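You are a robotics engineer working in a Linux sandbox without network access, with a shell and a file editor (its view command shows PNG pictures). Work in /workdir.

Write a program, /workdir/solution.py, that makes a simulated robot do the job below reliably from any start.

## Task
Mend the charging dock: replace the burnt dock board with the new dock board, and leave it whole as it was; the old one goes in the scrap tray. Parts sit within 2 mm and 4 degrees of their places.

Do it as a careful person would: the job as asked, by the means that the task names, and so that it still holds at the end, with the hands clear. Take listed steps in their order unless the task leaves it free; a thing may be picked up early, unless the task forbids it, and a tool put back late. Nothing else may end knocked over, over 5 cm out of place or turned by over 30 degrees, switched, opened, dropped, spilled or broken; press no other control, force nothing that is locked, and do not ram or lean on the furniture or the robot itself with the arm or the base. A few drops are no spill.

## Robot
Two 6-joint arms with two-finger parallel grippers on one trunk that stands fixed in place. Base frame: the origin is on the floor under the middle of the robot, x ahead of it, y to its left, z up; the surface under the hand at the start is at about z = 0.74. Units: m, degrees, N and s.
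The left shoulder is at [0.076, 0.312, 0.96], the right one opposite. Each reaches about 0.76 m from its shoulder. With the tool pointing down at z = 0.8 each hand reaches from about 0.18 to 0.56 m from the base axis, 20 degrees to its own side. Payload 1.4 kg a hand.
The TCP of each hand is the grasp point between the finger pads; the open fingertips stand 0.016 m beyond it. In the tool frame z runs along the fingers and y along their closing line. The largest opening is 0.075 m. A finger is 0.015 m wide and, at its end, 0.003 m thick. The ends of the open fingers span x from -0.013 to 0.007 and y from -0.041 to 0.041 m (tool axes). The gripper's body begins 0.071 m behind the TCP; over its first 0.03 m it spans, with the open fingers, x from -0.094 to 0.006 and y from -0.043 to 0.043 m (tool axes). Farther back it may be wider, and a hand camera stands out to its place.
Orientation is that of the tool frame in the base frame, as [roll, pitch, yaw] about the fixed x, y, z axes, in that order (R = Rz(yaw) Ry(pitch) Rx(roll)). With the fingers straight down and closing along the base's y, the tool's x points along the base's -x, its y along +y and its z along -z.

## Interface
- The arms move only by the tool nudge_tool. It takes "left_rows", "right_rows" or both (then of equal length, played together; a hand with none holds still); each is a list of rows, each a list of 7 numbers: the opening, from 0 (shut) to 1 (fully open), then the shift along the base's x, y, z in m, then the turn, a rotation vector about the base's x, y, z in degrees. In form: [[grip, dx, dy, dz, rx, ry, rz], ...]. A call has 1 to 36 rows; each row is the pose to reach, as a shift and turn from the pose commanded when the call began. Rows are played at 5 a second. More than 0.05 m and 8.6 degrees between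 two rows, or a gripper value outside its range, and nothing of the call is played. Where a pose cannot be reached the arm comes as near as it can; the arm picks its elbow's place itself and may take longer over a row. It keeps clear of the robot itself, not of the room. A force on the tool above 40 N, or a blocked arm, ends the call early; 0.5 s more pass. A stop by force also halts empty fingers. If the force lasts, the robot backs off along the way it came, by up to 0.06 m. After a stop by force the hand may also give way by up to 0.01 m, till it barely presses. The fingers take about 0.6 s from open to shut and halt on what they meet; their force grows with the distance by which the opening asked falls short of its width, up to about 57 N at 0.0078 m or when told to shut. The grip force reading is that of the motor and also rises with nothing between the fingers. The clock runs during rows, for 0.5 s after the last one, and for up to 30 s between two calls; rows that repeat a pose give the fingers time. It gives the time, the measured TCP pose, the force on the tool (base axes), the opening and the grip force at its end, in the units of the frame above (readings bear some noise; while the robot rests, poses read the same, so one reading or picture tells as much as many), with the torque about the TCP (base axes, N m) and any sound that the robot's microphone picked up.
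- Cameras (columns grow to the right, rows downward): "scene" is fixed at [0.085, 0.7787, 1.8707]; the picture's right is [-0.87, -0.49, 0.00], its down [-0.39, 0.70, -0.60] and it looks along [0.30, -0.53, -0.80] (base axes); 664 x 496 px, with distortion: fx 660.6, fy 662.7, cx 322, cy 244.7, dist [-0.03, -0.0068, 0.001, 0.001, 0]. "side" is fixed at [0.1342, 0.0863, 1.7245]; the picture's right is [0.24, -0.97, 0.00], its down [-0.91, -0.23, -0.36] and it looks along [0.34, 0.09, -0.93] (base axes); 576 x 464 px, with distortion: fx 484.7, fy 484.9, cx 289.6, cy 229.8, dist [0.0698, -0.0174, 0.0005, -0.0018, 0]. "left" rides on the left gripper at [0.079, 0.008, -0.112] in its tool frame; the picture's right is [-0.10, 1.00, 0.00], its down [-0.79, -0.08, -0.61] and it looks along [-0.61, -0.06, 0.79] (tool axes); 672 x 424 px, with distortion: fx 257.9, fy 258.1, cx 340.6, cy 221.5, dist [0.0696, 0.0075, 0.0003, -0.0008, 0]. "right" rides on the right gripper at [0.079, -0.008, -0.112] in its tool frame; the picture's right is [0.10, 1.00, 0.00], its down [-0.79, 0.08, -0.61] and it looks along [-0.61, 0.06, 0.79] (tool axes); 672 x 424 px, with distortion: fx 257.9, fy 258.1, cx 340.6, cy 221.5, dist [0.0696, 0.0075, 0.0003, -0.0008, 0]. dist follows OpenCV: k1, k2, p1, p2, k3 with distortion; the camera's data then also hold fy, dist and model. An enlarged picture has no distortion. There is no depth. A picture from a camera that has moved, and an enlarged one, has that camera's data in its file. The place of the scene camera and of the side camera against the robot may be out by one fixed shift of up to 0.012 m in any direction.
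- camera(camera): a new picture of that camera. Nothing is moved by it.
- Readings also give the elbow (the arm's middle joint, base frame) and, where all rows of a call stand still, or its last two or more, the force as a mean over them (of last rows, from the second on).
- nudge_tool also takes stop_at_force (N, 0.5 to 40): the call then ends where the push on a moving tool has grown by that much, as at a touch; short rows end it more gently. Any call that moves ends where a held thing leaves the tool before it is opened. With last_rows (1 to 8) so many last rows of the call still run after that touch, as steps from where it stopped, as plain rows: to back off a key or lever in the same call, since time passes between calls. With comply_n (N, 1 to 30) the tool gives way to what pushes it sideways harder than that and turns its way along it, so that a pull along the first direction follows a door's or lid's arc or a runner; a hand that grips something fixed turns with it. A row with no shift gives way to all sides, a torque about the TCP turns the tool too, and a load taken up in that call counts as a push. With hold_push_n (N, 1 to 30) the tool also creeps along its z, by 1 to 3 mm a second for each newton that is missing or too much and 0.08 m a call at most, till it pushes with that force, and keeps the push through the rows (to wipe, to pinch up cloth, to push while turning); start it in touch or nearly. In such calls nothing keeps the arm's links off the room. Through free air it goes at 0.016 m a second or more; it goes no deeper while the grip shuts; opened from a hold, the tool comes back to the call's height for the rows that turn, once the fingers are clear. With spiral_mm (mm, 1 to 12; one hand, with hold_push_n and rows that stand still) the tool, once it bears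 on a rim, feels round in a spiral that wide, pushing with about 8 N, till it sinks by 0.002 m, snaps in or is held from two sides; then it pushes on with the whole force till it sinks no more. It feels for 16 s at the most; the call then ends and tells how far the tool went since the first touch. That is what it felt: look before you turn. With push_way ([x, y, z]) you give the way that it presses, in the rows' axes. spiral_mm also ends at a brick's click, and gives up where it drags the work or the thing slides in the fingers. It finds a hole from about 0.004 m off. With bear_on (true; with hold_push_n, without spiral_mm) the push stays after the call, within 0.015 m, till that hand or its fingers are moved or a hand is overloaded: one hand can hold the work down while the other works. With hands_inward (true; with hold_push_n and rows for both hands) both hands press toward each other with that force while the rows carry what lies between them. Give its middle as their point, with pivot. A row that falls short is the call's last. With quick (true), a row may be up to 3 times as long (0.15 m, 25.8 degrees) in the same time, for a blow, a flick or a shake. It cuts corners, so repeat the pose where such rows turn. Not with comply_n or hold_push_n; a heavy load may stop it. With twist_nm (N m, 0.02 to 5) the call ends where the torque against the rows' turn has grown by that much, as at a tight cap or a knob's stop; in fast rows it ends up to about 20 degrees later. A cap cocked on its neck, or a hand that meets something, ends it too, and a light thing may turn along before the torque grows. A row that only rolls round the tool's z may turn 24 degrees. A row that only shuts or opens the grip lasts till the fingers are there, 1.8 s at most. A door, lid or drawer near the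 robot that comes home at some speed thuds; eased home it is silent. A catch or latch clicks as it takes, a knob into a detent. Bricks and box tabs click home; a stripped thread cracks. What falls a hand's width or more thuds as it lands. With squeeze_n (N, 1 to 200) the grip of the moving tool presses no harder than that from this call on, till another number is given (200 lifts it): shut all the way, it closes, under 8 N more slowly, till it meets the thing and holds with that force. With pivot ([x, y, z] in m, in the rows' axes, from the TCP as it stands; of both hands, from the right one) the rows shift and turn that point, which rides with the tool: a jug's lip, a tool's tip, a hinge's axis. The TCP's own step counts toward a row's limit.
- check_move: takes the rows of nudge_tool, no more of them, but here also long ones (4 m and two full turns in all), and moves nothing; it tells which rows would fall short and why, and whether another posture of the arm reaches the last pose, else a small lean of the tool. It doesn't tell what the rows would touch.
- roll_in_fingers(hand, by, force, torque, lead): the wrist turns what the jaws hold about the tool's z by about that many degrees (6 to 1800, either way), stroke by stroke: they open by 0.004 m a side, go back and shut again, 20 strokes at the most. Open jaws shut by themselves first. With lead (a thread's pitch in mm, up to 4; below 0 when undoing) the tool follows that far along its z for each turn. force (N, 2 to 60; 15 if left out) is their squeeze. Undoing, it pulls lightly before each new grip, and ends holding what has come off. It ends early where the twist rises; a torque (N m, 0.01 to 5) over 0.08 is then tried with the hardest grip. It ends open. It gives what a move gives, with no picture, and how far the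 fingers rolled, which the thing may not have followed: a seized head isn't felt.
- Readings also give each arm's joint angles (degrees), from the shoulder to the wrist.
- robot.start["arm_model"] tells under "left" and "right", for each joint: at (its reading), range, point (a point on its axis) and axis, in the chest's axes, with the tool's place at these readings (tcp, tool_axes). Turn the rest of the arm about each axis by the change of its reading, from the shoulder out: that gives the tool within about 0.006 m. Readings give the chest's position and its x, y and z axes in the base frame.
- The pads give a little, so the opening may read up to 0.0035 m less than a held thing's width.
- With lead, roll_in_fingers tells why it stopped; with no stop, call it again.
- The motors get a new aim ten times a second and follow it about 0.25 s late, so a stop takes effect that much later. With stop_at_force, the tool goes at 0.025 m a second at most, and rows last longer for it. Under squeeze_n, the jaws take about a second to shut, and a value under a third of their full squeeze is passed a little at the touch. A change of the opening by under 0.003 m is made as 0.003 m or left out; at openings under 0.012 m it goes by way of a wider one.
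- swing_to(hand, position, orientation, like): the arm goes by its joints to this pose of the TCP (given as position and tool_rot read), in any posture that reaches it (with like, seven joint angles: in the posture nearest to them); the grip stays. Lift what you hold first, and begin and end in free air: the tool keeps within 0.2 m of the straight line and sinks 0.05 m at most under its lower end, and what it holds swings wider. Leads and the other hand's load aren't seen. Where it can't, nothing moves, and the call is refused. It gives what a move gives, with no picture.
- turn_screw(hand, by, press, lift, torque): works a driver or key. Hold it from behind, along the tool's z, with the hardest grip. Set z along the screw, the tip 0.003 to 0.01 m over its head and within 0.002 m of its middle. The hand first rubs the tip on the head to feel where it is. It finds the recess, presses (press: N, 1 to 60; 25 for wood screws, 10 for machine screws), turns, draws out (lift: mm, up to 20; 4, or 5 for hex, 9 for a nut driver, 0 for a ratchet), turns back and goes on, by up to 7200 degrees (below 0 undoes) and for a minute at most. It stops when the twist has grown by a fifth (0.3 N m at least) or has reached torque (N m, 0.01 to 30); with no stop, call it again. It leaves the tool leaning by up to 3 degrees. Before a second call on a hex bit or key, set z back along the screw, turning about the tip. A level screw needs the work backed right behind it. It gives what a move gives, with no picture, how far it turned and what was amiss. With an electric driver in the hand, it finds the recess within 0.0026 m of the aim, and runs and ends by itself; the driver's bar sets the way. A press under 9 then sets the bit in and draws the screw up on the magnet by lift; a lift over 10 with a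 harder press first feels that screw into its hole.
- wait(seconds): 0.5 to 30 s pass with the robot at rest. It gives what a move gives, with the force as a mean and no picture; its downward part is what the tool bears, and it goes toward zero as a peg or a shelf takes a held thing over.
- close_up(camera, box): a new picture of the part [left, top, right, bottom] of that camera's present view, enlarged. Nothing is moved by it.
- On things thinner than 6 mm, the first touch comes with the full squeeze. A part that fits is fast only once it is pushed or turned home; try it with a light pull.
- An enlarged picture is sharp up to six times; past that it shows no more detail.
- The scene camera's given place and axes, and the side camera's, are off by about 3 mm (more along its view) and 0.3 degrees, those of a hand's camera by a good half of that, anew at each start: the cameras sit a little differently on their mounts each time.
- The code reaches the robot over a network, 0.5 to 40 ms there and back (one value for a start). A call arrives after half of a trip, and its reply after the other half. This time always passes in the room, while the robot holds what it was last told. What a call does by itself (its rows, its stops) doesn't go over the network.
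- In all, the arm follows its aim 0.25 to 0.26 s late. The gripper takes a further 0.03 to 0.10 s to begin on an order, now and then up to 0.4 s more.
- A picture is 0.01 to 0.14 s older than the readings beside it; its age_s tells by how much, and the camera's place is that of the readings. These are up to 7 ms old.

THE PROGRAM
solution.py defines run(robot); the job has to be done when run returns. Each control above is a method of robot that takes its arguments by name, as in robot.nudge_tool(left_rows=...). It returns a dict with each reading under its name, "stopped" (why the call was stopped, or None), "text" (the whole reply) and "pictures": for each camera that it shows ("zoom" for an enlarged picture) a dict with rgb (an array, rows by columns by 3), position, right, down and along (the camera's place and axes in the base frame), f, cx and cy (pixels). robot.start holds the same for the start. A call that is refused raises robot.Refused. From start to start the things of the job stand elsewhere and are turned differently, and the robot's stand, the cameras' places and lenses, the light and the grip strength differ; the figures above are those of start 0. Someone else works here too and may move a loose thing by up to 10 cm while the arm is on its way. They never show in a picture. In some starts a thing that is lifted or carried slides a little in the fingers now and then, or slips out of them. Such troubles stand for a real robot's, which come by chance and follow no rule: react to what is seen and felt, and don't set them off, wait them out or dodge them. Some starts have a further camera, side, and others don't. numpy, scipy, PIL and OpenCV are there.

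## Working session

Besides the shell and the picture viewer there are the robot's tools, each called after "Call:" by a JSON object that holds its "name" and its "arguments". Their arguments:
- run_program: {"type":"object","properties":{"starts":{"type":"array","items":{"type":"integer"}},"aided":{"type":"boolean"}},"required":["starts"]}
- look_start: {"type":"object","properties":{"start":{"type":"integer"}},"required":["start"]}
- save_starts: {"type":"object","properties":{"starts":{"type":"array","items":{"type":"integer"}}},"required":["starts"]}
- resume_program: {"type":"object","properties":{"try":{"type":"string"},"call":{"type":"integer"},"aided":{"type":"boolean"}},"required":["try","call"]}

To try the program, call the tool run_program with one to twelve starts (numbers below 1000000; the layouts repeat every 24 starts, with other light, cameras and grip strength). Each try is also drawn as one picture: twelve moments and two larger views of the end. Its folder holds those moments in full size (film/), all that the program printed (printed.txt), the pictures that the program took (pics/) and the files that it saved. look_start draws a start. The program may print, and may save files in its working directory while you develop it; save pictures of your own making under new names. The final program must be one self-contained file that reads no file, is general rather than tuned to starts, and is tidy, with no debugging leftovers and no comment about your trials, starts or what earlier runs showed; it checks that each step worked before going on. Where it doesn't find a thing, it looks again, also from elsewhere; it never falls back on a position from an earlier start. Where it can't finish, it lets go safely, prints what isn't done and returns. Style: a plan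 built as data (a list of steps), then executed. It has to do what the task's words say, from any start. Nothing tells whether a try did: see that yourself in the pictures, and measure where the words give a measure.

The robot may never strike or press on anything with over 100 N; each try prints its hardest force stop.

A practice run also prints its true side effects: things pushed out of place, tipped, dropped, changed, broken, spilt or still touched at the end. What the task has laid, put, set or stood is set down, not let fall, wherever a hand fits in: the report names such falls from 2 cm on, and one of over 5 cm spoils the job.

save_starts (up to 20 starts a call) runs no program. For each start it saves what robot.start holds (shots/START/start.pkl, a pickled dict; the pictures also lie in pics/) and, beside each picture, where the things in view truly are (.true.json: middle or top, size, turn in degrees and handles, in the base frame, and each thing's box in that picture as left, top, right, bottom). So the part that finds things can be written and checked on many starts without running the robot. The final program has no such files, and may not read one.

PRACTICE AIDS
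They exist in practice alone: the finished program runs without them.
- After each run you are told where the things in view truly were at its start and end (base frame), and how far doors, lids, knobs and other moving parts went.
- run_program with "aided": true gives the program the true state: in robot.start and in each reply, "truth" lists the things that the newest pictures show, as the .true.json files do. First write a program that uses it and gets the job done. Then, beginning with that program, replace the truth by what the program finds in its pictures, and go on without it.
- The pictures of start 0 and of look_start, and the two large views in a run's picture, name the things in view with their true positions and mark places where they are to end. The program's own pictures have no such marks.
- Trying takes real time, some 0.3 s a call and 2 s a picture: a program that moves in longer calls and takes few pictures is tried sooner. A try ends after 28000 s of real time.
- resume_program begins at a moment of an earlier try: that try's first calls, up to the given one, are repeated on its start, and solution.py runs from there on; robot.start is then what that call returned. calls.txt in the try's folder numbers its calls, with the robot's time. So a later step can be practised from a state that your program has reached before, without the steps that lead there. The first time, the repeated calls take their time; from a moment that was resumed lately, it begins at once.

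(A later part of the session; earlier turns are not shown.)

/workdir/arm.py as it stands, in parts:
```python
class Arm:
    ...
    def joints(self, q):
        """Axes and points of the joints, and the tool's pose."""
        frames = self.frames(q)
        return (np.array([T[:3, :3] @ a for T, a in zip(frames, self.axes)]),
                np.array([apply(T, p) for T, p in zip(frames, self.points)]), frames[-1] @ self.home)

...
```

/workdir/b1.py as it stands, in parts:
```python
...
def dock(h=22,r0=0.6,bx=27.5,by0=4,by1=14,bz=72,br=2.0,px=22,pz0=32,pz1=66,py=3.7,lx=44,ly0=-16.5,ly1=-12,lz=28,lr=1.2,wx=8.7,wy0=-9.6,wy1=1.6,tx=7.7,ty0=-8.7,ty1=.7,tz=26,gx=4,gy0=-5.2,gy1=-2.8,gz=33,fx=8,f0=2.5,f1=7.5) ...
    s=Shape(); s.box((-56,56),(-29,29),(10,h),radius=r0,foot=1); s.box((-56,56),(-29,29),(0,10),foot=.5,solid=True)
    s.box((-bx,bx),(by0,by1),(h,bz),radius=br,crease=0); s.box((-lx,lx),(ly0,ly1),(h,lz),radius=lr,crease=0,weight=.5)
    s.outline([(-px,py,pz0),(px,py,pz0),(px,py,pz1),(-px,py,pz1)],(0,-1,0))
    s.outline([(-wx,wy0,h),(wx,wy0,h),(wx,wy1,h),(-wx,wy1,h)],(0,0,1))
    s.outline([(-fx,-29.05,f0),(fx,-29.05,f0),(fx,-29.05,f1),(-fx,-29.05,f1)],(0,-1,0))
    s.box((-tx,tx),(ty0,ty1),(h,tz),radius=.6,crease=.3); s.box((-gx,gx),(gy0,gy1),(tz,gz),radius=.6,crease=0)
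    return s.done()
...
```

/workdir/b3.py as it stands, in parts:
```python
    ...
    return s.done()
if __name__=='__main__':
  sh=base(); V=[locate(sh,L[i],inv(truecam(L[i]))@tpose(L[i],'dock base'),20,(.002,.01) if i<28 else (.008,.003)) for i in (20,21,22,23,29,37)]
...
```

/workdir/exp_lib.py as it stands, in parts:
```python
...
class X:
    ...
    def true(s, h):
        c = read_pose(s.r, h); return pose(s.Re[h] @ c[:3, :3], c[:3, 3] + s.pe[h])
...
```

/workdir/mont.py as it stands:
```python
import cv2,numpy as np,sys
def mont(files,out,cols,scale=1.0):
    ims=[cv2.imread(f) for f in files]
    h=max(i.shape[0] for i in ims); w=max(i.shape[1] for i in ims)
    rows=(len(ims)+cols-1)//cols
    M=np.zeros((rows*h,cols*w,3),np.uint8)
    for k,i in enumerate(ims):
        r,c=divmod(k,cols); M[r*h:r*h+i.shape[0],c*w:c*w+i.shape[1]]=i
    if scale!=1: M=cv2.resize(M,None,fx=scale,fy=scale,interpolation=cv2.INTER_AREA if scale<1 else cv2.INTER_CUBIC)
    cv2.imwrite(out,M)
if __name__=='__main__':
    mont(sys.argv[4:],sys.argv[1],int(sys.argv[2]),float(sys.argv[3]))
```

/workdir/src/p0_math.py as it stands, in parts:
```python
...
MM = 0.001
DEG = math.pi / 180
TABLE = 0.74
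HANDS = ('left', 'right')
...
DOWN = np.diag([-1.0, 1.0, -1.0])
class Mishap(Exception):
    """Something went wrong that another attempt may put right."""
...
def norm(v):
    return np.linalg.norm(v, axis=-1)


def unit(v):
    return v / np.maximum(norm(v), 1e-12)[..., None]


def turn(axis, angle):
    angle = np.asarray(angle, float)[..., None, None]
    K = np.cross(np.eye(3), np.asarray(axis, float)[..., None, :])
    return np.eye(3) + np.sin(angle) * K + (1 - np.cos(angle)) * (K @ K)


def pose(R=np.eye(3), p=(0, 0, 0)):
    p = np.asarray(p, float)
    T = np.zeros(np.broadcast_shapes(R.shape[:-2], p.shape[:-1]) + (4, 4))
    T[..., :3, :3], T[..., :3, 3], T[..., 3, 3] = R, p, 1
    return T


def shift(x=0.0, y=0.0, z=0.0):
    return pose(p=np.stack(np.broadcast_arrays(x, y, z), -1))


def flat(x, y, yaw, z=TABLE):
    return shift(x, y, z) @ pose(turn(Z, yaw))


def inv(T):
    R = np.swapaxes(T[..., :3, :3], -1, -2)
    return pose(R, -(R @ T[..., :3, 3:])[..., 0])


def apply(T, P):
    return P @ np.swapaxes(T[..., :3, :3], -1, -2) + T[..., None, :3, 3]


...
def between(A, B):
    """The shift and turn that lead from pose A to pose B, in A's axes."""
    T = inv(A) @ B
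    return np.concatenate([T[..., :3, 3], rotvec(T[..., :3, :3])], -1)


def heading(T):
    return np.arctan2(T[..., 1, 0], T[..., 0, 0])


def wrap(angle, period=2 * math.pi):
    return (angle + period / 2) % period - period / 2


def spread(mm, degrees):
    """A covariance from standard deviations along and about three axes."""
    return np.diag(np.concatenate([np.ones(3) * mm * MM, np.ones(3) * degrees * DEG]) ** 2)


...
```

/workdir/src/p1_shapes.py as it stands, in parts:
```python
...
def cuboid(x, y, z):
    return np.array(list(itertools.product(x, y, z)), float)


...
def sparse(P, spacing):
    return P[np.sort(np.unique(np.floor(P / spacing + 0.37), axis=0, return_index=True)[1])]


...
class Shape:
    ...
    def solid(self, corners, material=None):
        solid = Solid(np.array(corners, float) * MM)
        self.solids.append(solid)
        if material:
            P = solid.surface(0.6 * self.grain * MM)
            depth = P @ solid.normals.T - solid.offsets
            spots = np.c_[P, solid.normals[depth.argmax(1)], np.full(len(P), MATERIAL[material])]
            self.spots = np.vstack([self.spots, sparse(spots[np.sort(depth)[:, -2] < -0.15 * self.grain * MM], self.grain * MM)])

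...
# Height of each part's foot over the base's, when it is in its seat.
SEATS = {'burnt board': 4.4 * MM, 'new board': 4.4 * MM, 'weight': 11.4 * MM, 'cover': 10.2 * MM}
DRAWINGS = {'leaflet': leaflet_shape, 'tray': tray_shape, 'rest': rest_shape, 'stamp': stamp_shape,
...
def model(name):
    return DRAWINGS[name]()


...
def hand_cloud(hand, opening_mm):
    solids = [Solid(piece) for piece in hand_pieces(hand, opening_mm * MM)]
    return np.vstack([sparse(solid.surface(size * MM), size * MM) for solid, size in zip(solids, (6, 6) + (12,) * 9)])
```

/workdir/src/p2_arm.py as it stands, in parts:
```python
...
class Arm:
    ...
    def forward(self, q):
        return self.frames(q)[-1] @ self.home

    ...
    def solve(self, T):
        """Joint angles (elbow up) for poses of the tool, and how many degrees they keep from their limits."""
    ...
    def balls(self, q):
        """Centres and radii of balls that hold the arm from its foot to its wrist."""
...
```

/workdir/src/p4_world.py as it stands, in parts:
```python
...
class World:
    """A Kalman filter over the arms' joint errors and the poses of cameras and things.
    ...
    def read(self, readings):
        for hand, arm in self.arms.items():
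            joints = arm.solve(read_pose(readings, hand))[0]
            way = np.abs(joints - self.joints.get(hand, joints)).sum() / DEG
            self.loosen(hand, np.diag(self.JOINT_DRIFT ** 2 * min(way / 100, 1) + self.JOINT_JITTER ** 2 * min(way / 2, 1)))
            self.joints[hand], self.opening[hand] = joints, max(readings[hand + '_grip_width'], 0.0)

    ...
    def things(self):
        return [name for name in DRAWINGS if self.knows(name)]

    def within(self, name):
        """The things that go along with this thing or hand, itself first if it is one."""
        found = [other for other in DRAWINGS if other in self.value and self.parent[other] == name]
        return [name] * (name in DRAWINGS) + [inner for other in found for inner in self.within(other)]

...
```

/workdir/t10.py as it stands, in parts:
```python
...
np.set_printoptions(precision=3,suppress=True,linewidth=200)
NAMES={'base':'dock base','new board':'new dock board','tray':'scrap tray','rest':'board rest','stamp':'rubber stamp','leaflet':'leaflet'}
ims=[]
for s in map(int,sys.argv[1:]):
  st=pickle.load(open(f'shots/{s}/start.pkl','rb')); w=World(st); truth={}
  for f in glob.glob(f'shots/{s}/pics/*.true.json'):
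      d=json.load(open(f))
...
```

View /workdir/v/a.png

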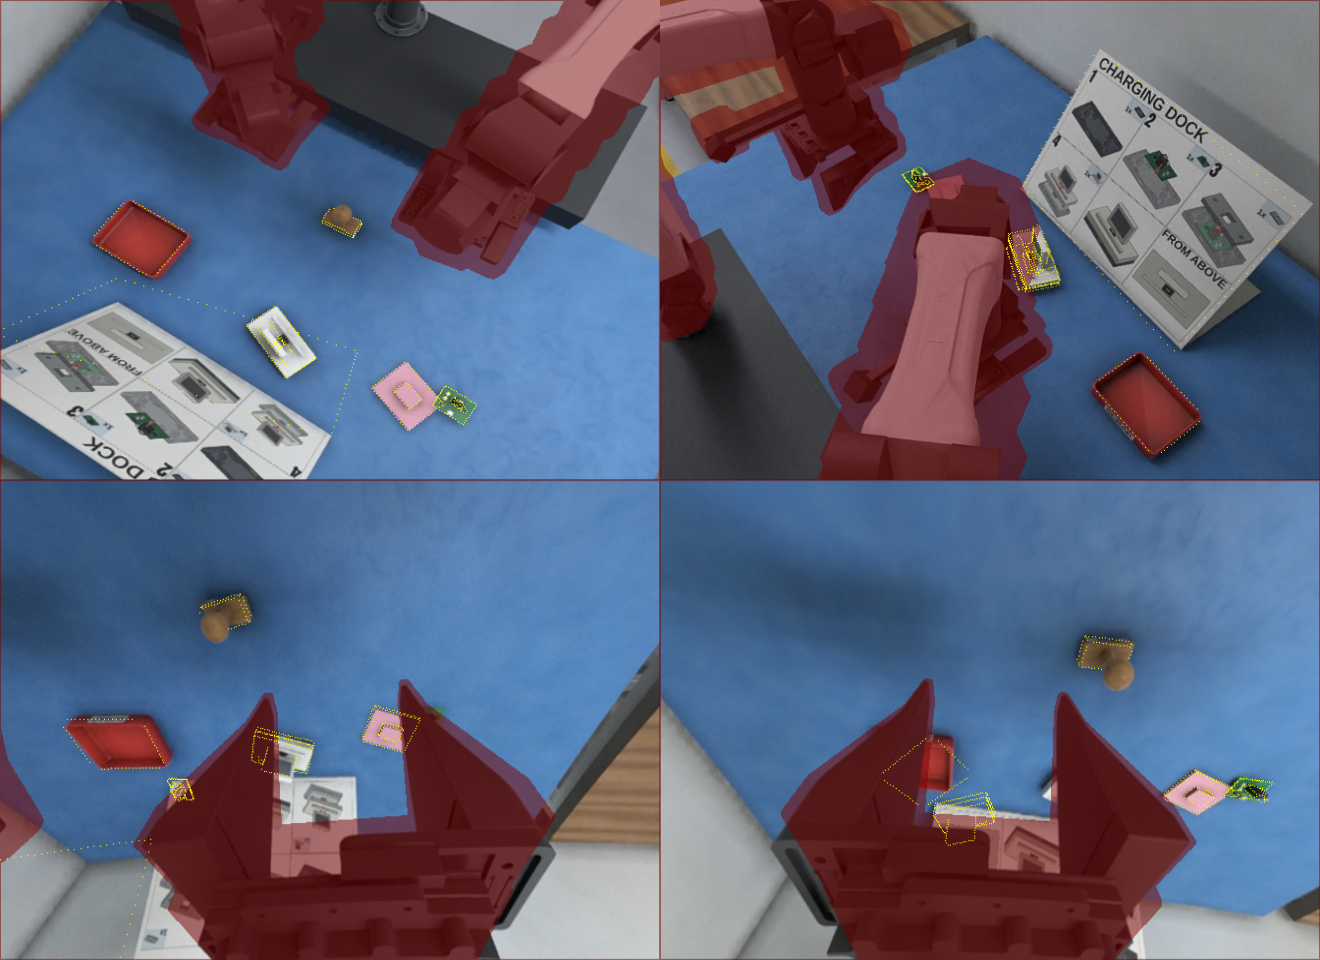

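```bash
cd /workdir && sed -i 's/np.sort(depth)\[:, -2\] < -0.15 \* self.grain \* MM/np.sort(depth)[:, -2] < -0.6 * MM/' src/p1_shapes.py && cat > src/p5_plan.py <<'EOF'


# ---------------------------------------------------------------- choosing grips, places and routes

RISE = 38 * MM
TIPS = cuboid((-4.5, 7), (0,), (16,)) * MM
BEAM = np.array([(-0.08, -0.45, TABLE), (0.165, 0.45, 0.86)])
BENCH = ((0.2, 0.8), (-0.45, 0.55))
Grip = namedtuple('Grip', 'hand pose width opening squeeze tilt cost')
Pull = namedtuple('Pull', 'grip helper path cost')

# Where a thing is held (mm): y of the pads, height of the tips, closing direction (degrees), width, opening; and a cost.
TOWER = [(-4, 11, 90, 16, 32, 0), (-4, 11, 0, 10, 26, 0)]
BACK_REST = [(9.4, 36, 90, 55.6, 75, 0), (9.4, 41, 0, 10.2, 28, 2)]
TILTS = (-12, 0, 8, 16, 24, 32, 40)
HOLDS = {'new board': (TOWER, TILTS, 35), 'burnt board': (TOWER, TILTS, 35), 'cover': (BACK_REST, TILTS, 200),
         'weight': ([(0, 2.2, 0, 42, 60, 0)], TILTS[:4], 200)}


@lru_cache(None)
def grips(name):
    """All the ways to hold a thing. The whole dock is held by its cover."""
    if name == 'base':
        return [grip._replace(pose=shift(z=SEATS['cover']) @ grip.pose) for grip in grips('cover')]
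    holds, tilts, squeeze = HOLDS[name]
    found = []
    for hand, (y, height, way, width, opening, cost), flip, tilt in itertools.product(HANDS, holds, (0, 180), tilts):
        R = turn(Z, (way + flip) * DEG) @ DOWN @ turn(Y, -tilt * DEG)
        p = (np.array([0, y, 0]) - R @ (1, 0, 10)) * MM
        p[2] = height * MM - (TIPS @ R[2]).min()
        found.append(Grip(hand, pose(R, p), width * MM, opening * MM, squeeze, tilt, cost + 0.04 * abs(tilt)))
    return found


@lru_cache(None)
def pulls():
    """Ways, in the dock's frame, for one hand to hold the cover while the other bears on the plug from the front."""
    found = []
    for grip in grips('base'):
        if grip.cost > 0.5 or grip.pose[1, 0] > -0.5:
            continue
        helper = HANDS[grip.hand == 'left']
        holder = cKDTree(apply(grip.pose, hand_cloud(grip.hand, 55)))
        for side, lean, roll in itertools.product((-120, -105, -90, -75, -60), (35, 42, 50), (75, 90, 105, 120, 135, 150)):
            for sign in (-1, 1):
                R = turn(Z, (side + 180) * DEG) @ turn(Y, -lean * DEG) @ turn(Z, sign * roll * DEG) @ DOWN
                tips = cuboid((-3, 6), (-2.5, 2.5), (16,)) @ R.T
                lowest = tips[tips[:, 2] < tips[:, 2].min() + 1.5].mean(0)
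                back = -22 * R[:, 2]
                ways = [back + (0, -45, 5), back + (0, -15, 0), back, 0.3 * back + (0, 0, 2), np.zeros(3)]
                path = pose(R, (np.array(ways) + (0, -2, 33) - lowest) * MM)
                P = apply(path[2:], hand_cloud(helper, 0))
                gap = min(holder.query(P)[0].min(), 3 * model('cover').distance(P - Z * SEATS['cover']).min())
                if gap > 6 * MM:
                    cost = grip.cost + 0.25 * max(0, 14 - gap / MM) + 0.04 * (lean - 35) + 0.02 * abs(side + 90)
                    found.append(Pull(grip, helper, path, cost))
    return found


def cheapest(estimates, exact, most=150):
    """The option of least exact cost, as (cost, index, detail); an estimate never exceeds the exact cost."""
    best = (np.inf, None, None)
    for i in np.argsort(estimates)[:most]:
        if estimates[i] >= best[0]:
            break
        costs = exact(i)
        if costs.min() < best[0]:
            best = (costs.min(), i, costs.argmin())
    return best


def cramped(room):
    """The cost of coming within so many degrees of a joint's limit."""
    return np.where(room > 4, 0.1 * np.maximum(20 - room, 0), np.inf)


def crowded(gap):
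    return np.where(gap > 6 * MM, 0.2 * np.maximum(30 - gap / MM, 0), np.inf)


def refined(arm, keys, step, most_turn=5 * DEG):
    """Joint angles through these key ones, in small steps."""
    T = arm.forward(keys)
    moves = between(T[:-1], T[1:])
    need = np.max([norm(moves[:, :3]) / step, norm(moves[:, 3:]) / most_turn, np.abs(np.diff(keys, axis=0)).max(1) / most_turn], 0)
    marks = np.r_[0, np.cumsum(need + 1e-6)]
    at = np.linspace(0, marks[-1], math.ceil(marks[-1]) + 1)
    return np.stack([np.interp(at, marks, joint) for joint in keys.T], 1)


class Planner:
    CELL = 0.005

    def __init__(self, world):
        self.world = world
        self.cells = np.stack(np.meshgrid(*(np.arange(low, high, self.CELL) for low, high in BENCH), [TABLE], indexing='ij'), -1)[:, :, 0]
        self.foreign = np.zeros(self.cells.shape[:2], bool)

    def room(self, hand, T):
        arm = self.world.arms[hand]
        q, room = arm.solve(T)
        return np.minimum(room, arm.room(q - self.world.value[hand]))

    def posture(self, hand, T):
        """True joint angles for a pose, kept within the limits."""
        arm = self.world.arms[hand]
        low, high = arm.limits.T + self.world.value[hand]
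        return np.clip(arm.solve(T)[0], low + 2 * DEG, high - 2 * DEG)

    def body(self, hand, q=None, opening=None):
        """Points and radii of a hand and its arm: as it stands with its load, or empty with these joints and opening."""
        world, load = self.world, []
        q = world.joints[hand] + world.value[hand] if q is None else q
        if opening is None:
            opening = world.opening[hand]
            load = [apply(inv(world.at(hand)) @ world.at(name), model(name).cloud) for name in world.within(hand)]
        cloud = np.vstack([hand_cloud(hand, 5 * round(opening / MM / 5))] + load)
        centres, radii = world.arms[hand].balls(q)
        P = np.concatenate([apply(world.arms[hand].forward(q), cloud), centres[..., 5:, :]], -2)
        return P, np.r_[np.zeros(len(cloud)), radii[5:]]

    def gaps(self, body, skip=(), other=None, floor=20 * MM):
        """For each posture of a body, its least distance from the things, the room and another body."""
        P, radii = body
        gap = np.minimum(P[..., 2] - TABLE + floor, norm(np.maximum(np.maximum(BEAM[0] - P, P - BEAM[1]), 0)))
        for name in self.world.things():
            if name not in skip:
                gap = np.minimum(gap, model(name).distance(apply(inv(self.world.at(name)), P), 0.04 + 0.04 * (name == 'leaflet')))
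        if other:
            Q, sizes = other
            gap = np.minimum(gap, cKDTree(Q[sizes == 0]).query(P, distance_upper_bound=0.08)[0])
            for centre, size in zip(Q[sizes > 0], sizes[sizes > 0]):
                gap = np.minimum(gap, norm(P - centre) - size + 10 * MM)
        return (gap - radii).min(-1)

    def route(self, hand, goal):
        """True joint angles along a free way to a pose: up, across and down, and low if a thing is carried."""
        world, arm = self.world, self.world.arms[hand]
        start, end = world.joints[hand] + world.value[hand], self.posture(hand, goal)
        A, M, B = arm.forward(np.array([start, (start + end) / 2, end]))
        across, load = unit(np.cross(Z, B[:3, 3] - A[:3, 3])), world.within(hand)
        options = []
        for level, side in itertools.product((0, 0.07, 0.09, 0.11, 0.13, 0.16, 0.2, 0.25), np.arange(-4, 5) * 0.045):
            a, b = (shift(z=max(TABLE + level - T[2, 3], 0)) @ T for T in (A, B))
            vias = np.array([a, pose(M[:3, :3], (a[:3, 3] + b[:3, 3]) / 2 + side * across), b])
            length = norm(np.diff([T[:3, 3] for T in (A, *vias, B)], axis=0)).sum()
            options.append((length + 3 * level * bool(load), vias))
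        other, best = self.body(HANDS[hand == 'left']), (np.inf, None, None)
        for cost, vias in sorted(options, key=lambda option: option[0]):
            if cost < best[0]:
                path = refined(arm, np.vstack([start, self.posture(hand, vias), end]), 0.02)
                gap = self.gaps(self.body(hand, path), load, other, 5 * MM)
                way = np.r_[0, np.cumsum(norm(np.diff(arm.forward(path)[:, :3, 3], axis=0)))]
                need = np.minimum(25 * MM, np.minimum(gap[0] + 0.3 * way, gap[-1] + 0.3 * (way[-1] - way)))
                lack = max((need - gap).max() - 2 * MM, 0)
                best = min(best, (cost + 80 * lack, lack, path), key=lambda option: option[0])
        if best[1] > 14 * MM:
            raise Mishap(f'the {hand} hand has no free way')
        return best[2][1:]

    def reach_costs(self, ways, poses):
        """What it costs the arms to hold a thing at each pose in each way, and a little above."""
        costs = np.zeros((len(poses), len(ways)))
        for i, grip in enumerate(ways):
            T = poses @ grip.pose
            costs[:, i] = cramped(np.minimum(self.room(grip.hand, T), self.room(grip.hand, shift(z=RISE) @ T)))
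        return costs

    def with_crowding(self, costs, ways, place, skip):
        """Add to the ways' costs what it costs to get the hand in among the other things."""
        costs = costs.copy()
        for i in np.flatnonzero(np.isfinite(costs)):
            hand = ways[i].hand
            costs[i] += crowded(self.gaps(self.body(hand, self.posture(hand, place @ ways[i].pose), ways[i].opening), skip))
        return costs

    def free_spots(self, name, area=((0.26, 0.6), (-0.25, 0.5)), yaws=np.arange(12) * math.pi / 6):
        """Poses on the table where the thing has room, and what each costs for being near other things."""
        def cell(P):
            index = ((P[..., :2] - self.cells[0, 0, :2]) / self.CELL).round().astype(int)
            return tuple(np.moveaxis(np.clip(index, 0, np.array(self.foreign.shape) - 1), -1, 0))

        world, taken = self.world, self.foreign.astype(np.uint8)
        for other in set(world.things()) - set(world.within(name)):
            outline = np.stack(cell(apply(world.at(other), model(other).corners))[::-1], 1)
            cv2.fillConvexPoly(taken, cv2.convexHull(outline.astype(np.int32)), 1)
        distance = cv2.distanceTransform(1 - taken, cv2.DIST_L2, 5) * self.CELL
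        x, y, yaw = (a.ravel() for a in np.meshgrid(*(np.arange(low, high, 0.02) for low, high in area), yaws))
        poses = flat(x, y, yaw)
        gap = distance[cell(apply(poses, sparse(model(name).cloud * (1, 1, 0), 0.015)))].min(1)
        return poses[gap > 0.02], 70 * np.maximum(0.08 - gap[gap > 0.02], 0)

    def leg(self, name, goals, prices, seat=None):
        """How to move a thing towards the best goal: a grip, and that goal's index or else a place on the way."""
        world = self.world
        here, ways, own = world.at(name), list(grips(name)), world.within(name)
        skip_here, skip_there = (own + world.within('base') * (parent == 'base') for parent in (world.parent[name], seat))
        if world.parent[name] in HANDS:
            hand = world.parent[name]
            nearest = min((g for g in ways if g.hand == hand), key=lambda g: norm(between(g.pose, inv(world.value[name]))))
            ways.append(nearest._replace(pose=inv(world.value[name])))
            first = np.r_[np.full(len(ways) - 1, np.inf), 0]
        else:
            first = self.with_crowding(self.reach_costs(ways, here[None])[0], ways, here, skip_here)
        if not np.isfinite(first).any():
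            raise Mishap(f'no hand can get at the {name}')
        own_cost, tilt = np.array([(grip.cost, grip.tilt) for grip in ways]).T
        strain = 0.012 * tilt ** 2
        first += own_cost + strain * (world.parent[name] == 'base')
        last = self.reach_costs(ways, goals) + prices[:, None] + strain * (seat == 'base')
        direct, goal, way = cheapest((first + last).min(1), lambda i: self.with_crowding(first + last[i], ways, goals[i], skip_there))
        relay = 5.0
        if direct < first.min() + last.min() + relay:
            return ways[way], goal, goals[goal]
        last = own_cost + np.min([self.with_crowding(last[i], ways, goals[i], skip_there) for i in np.argsort(last.min(1))[:12]], 0)
        spots, fees = self.free_spots(name)
        target = goals[np.argmin(prices), :3, 3]
        fees = 0.5 * fees + 3 * (norm(spots[:, :3, 3] - here[:3, 3]) + 2 * norm(spots[:, :3, 3] - target))
        between_costs, far = self.reach_costs(ways, spots), 40.0

        def by_way_of(i):
            costs = self.with_crowding(between_costs[i] + np.where(np.isfinite(np.minimum(first, last)), 0, np.inf), ways, spots[i], own)
            return first + costs + fees[i] + min((costs + last).min(), far)

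        estimates = (first + between_costs).min(1) + fees + np.minimum((between_costs + last).min(1), far)
        total, spot, first_way = cheapest(estimates, by_way_of, 80)
        if direct <= total + relay and goal is not None:
            return ways[way], goal, goals[goal]
        if spot is None:
            raise Mishap(f'there is no place to take the {name} to')
        return ways[first_way], None, spots[spot]

    def pull_estimates(self, docks):
        """What each way to pull the cover costs the arms at each pose of the dock."""
        ways, held = pulls(), {}
        costs = np.zeros((len(docks), len(ways)))
        for i, way in enumerate(ways):
            key = way.grip.hand, way.grip.tilt
            if key not in held:
                held[key] = self.reach_costs([way.grip], docks)[:, 0]
            costs[:, i] = way.cost + held[key] + cramped(self.room(way.helper, docks[:, None] @ way.path[::2]).min(1) - 3)
        return costs

    def best_pull(self, dock, estimates, most=12):
        """The cost and the way of the best pull at a pose of the dock."""
        def exact(i):
            way, skip = pulls()[i], self.world.within('base')
            holder = self.body(way.grip.hand, self.posture(way.grip.hand, dock @ way.grip.pose), way.grip.opening)
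            helper = self.body(way.helper, self.posture(way.helper, dock @ way.path[::2]), 0.0)
            arms = self.gaps((helper[0][:, helper[1] > 0], helper[1][helper[1] > 0]), skip, holder).min()
            links = self.gaps((holder[0][holder[1] > 0], holder[1][holder[1] > 0]), skip, (helper[0][-1], helper[1]))
            return estimates[i] + crowded(np.array([self.gaps(holder, skip), self.gaps(helper, skip).min(), arms, links])).sum(keepdims=True)

        cost, i, _ = cheapest(estimates, exact, most)
        return cost, None if i is None else pulls()[i]

    def work_places(self):
        """Poses of the dock where the cover can be pulled and each part seated, with their costs; the present one first."""
        here = self.world.at('base')
        docks, prices = self.free_spots('base', ((0.36, 0.49), (-0.1, 0.24)), np.radians(np.arange(-120, -59, 10)))
        docks, prices = np.concatenate([here[None], docks]), np.r_[0, 0.5 * prices + 5 * norm(docks[:, :3, 3] - here[:3, 3])]
        for part in ('new board', 'weight', 'cover'):
            strain = [grip.cost + 0.012 * grip.tilt ** 2 for grip in grips(part)]
            prices += (self.reach_costs(grips(part), docks @ shift(z=SEATS[part])) + strain).min(1)
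        estimates = self.pull_estimates(docks)
        order = np.r_[0, 1 + np.argsort((prices + estimates.min(1))[1:])]
        keep, costs = [], []
        for i in order[:150]:
            if len(keep) < 25 or min(costs) > prices[i] + estimates[i].min():
                keep.append(i)
                costs.append(prices[i] + self.best_pull(docks[i], estimates[i], 6)[0])
        return docks[keep], np.array(costs)
EOF
cat > t11.py <<'EOF'
import pickle,time,glob,json,sys
for f in sorted(glob.glob('src/p[0-5]*.py')): exec(open(f).read())
np.set_printoptions(precision=3,suppress=True,linewidth=200)
NAMES={'base':'dock base','new board':'new dock board','tray':'scrap tray','rest':'board rest','stamp':'rubber stamp','leaflet':'leaflet'}
def setup(s):
  st=pickle.load(open(f'shots/{s}/start.pkl','rb')); w=World(st); truth={}
  for f in glob.glob(f'shots/{s}/pics/*.true.json'):
      d=json.load(open(f))
      for t in (d if isinstance(d,list) else d['things']): truth[t['name']]=t
  for p in ('burnt board','weight','cover'): w.put(p,'base',shift(z=SEATS[p]),spread(.5,.5))
  for n,k in NAMES.items():
      if k in truth: w.put(n,None,flat(*truth[k]['centre'][:2],truth[k]['yaw']*DEG),spread(1,1))
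  if 'leaflet' not in truth: w.put('leaflet',None,flat(w.at('tray')[0,3]+.2 if s!=3 else .85,.1,-math.pi/2),spread(1,1))
  return w
def P(T): return f'({T[0,3]:.2f},{T[1,3]:.2f},{heading(T)/DEG:.0f})'
if __name__=='__main__':
  t=time.time(); print(len(pulls()),time.time()-t)
  for s in map(int,sys.argv[1:]):
    w=setup(s); pl=Planner(w); t=time.time(); docks,costs=pl.work_places(); i=costs.argmin()
    c,way=pl.best_pull(docks[i],pl.pull_estimates(docks[i:i+1])[0])
    line=f'{s} {P(docks[0])} {costs[0]:.1f} -> {P(docks[i])} {costs[i]:.1f} pull {c:.1f} {way.grip.hand[0]}{way.grip.tilt} n{len(costs)} {time.time()-t:.0f}s'
    def go(name,goals,prices,seat=None):
        global line
        line+=f' |{name[:5]}'; t=time.time()
        for k in range(4):
            try: g,i,T=pl.leg(name,goals,prices,seat)
            except Mishap as e: line+=str(e); return
            line+=f' {g.hand[0]}{g.tilt}'+(P(T) if seat is None or i is None else '')
            if i is not None and seat: w.put(name,seat,inv(w.at(seat))@T,spread(1,1))
            else: w.put(name,None,T,spread(1,1))
            if i is not None: break
        if time.time()-t>3: line+=f' {time.time()-t:.0f}s'
    home=w.at('base')
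    if costs[0]>costs[i]+2: go('base',docks[1:],costs[1:])
    for n in ('cover','weight'):
        sp,pr=pl.free_spots(n); go(n,sp,pr+8*norm(sp[:,:3,3]-w.at(n)[:3,3])+.3*np.abs(wrap(heading(sp)-heading(w.at(n)))))
    g=w.at('tray')@flat(0,0,np.arange(12)*math.pi/6,4*MM); go('burnt board',g,np.zeros(12),'tray')
    for n in ('new board','weight','cover'): go(n,(w.at('base')@shift(z=SEATS[n]))[None],np.zeros(1),'base')
    go('base',home[None],np.zeros(1))
    print(line,flush=True)
EOF
python3 t11.py 0 1 2 3 4 5 6 7
```

```text
151 2.8652420043945312
0 (0.55,0.07,-50) inf -> (0.44,-0.06,-120) 3.6 pull 1.0 r0 n109 4s |base l32(0.44,-0.06,-120) |cover r0(0.26,-0.07,-120) |weigh r0(0.34,-0.23,-120) |burnt r0 |new b l0 |weigh r0 |cover r0 |base l32(0.55,0.07,-50)
1 (0.53,0.13,-134) inf -> (0.42,0.04,-60) 3.5 pull 1.7 l0 n150 5s |base l16(0.42,0.04,-60) |cover l0(0.32,-0.07,-60) |weigh l0(0.32,0.31,-60) |burnt r0 |new b l0 |weigh l0 |cover l0 |base l16(0.53,0.13,-134)
2 (0.48,0.03,-97) inf -> (0.44,-0.08,-120) 2.9 pull 1.0 r0 n85 3s |base l16(0.44,-0.04,-110) |cover r0(0.28,-0.13,-90) |weigh l0(0.34,0.21,-120) |burnt r0 |new b l8 |weigh l0 |cover r0 |base l16(0.48,0.03,-97)
3 (0.51,0.10,-67) 10.3 -> (0.44,-0.08,-110) 2.0 pull 1.0 r0 n71 2s |base l24(0.44,-0.08,-110) |cover r0(0.28,-0.07,-120) |weigh r0(0.52,-0.23,-120) |burnt r0(0.36,-0.23,180) l40 |new bno hand can get at the new board |weigh r0 |cover r0 |base l24(0.51,0.10,-67)
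4 (0.43,0.09,-102) inf -> (0.42,0.04,-60) 3.0 pull 1.7 l0 n150 5s |base l0(0.42,0.04,-60) |cover l0(0.32,-0.07,-60) |weigh l0(0.36,0.31,-60) |burnt r0 |new b l8 |weigh l0 |cover l0 |base l0(0.43,0.09,-102)
5 (0.57,0.13,-114) inf -> (0.48,0.12,-60) 3.3 pull 2.6 l0 n150 5s |base l24(0.48,0.12,-60) |cover l0(0.38,0.29,-60) |weigh l0(0.36,-0.05,-30) |burnt l0(0.44,0.01,-30) r0 |new b l0 |weigh l0 |cover l0 |base l24(0.57,0.13,-114)
6 (0.52,0.11,-119) inf -> (0.44,-0.06,-120) 2.3 pull 1.0 r0 n73 2s |base l16(0.44,-0.04,-120) |cover r0(0.26,-0.05,-120) |weigh l0(0.52,0.13,-120) |burnt r0 |new b l32(0.42,0.25,-90) l0 |weigh l0 |cover r0 |base l16(0.52,0.11,-119)
7 (0.54,0.18,-55) 6.0 -> (0.44,-0.06,-120) 2.7 pull 1.0 r0 n81 3s |base l16(0.44,-0.04,-120) |cover r0(0.26,-0.05,-120) |weigh r0(0.36,-0.21,-120) |burnt r0 |new bno hand can get at the new board |weigh r0 |cover r0 |base l16(0.54,0.18,-55)
```

```bash
cd /workdir && python3 t10.py 3 7 6 18 | grep -v -e left -e right; python3 mont.py v/a.png 2 0.9 shots/3/pics/000_scene.png shots/3/pics/000_side.png shots/7/pics/000_scene.png shots/7/pics/000_side.png; cat > t12.py <<'EOF'
from t11 import *
for s in (3,7):
    w=setup(s); pl=Planner(w); B=w.at('new board')
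    for way in (0,90,180,270):
        out=[]
        for tilt in (24,32,40,48,56):
            R=turn(Z,way*DEG)@DOWN@turn(Y,-tilt*DEG); p=(np.array([0,-4,0])-R@(1,0,10))*MM; p[2]=11*MM-(TIPS@R[2]).min()
            T=B@pose(R,p); out.append((tilt,round(float(pl.room('left',T))),round(float(pl.room('left',shift(z=RISE)@T)))))
        print(s,way,out)
EOF
python3 t12.py
```

```text
3 side  |base 0.91* 0.56  |new  0.83* 0.44* |tray 0.95* 0.48* |rest 0.75* 0.58* |stam 0.86* 0.43  |leaf 0.80  1.2
3 scene |base 0.94* 0.36  |new  0.84* 0.39  |tray 0.90* 0.82* |rest 0.73* 0.51  |stam 0.77* 0.69  |leaf 0.52  0.42  1.1
7 side  |base 0.87* 0.53  |new  0.74* 0.38  |tray 0.89* 0.46  |rest 0.81* 0.41  |stam 0.38  0.37  |leaf 0.85  0.48  0.9
7 scene |base 0.89* 0.54  |new  0.79* 0.36  |tray 0.32  0.29  |rest 0.80* 0.48  |stam 0.52  0.45  |leaf 0.60  0.49  1.0
6 side  |base 0.91* 0.56  |new  0.82* 0.48* |tray 0.88* 0.51  |rest 0.42  0.39  |stam 0.88* 0.40  |leaf 0.91  0.49  1.1
6 scene |base 0.91* 0.49  |new  0.78* 0.40  |tray 0.30  0.29  |rest 0.94* 0.46  |stam 0.74* 0.59  |leaf 0.74  0.28  1.1
18 side  |base 0.57  0.44  |new  0.83* 0.40  |tray 0.70* 0.49* |rest 0.96* 0.38  |stam 0.45  0.36  |leaf 0.90  0.9
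18 scene |base 0.89* 0.57  |new  0.84* 0.38  |tray 0.77* 0.54* |rest 0.68* 0.48  |stam 0.92* 0.84* |leaf 0.64  0.39  1.2
3 0 [(24, -12, -12), (32, -12, -12), (40, 15, 11), (48, 34, 33), (56, 46, 46)]
3 90 [(24, -12, -12), (32, -12, -12), (40, -12, -12), (48, -12, -12), (56, -12, -12)]
3 180 [(24, -40, -40), (32, -42, -42), (40, -45, -45), (48, -47, -47), (56, -50, -50)]
3 270 [(24, -12, -12), (32, -12, -12), (40, -14, -17), (48, -20, -23), (56, -27, -30)]
7 0 [(24, -12, -12), (32, -12, -12), (40, -12, -12), (48, -12, -12), (56, -12, -12)]
7 90 [(24, -53, -53), (32, -54, -54), (40, -55, -55), (48, -56, -56), (56, -57, -57)]
7 180 [(24, -12, -12), (32, -12, -12), (40, -12, -12), (48, -12, -13), (56, -15, -19)]
7 270 [(24, -12, -12), (32, -12, -12), (40, 22, 20), (48, 40, 39), (56, 52, 52)]
```

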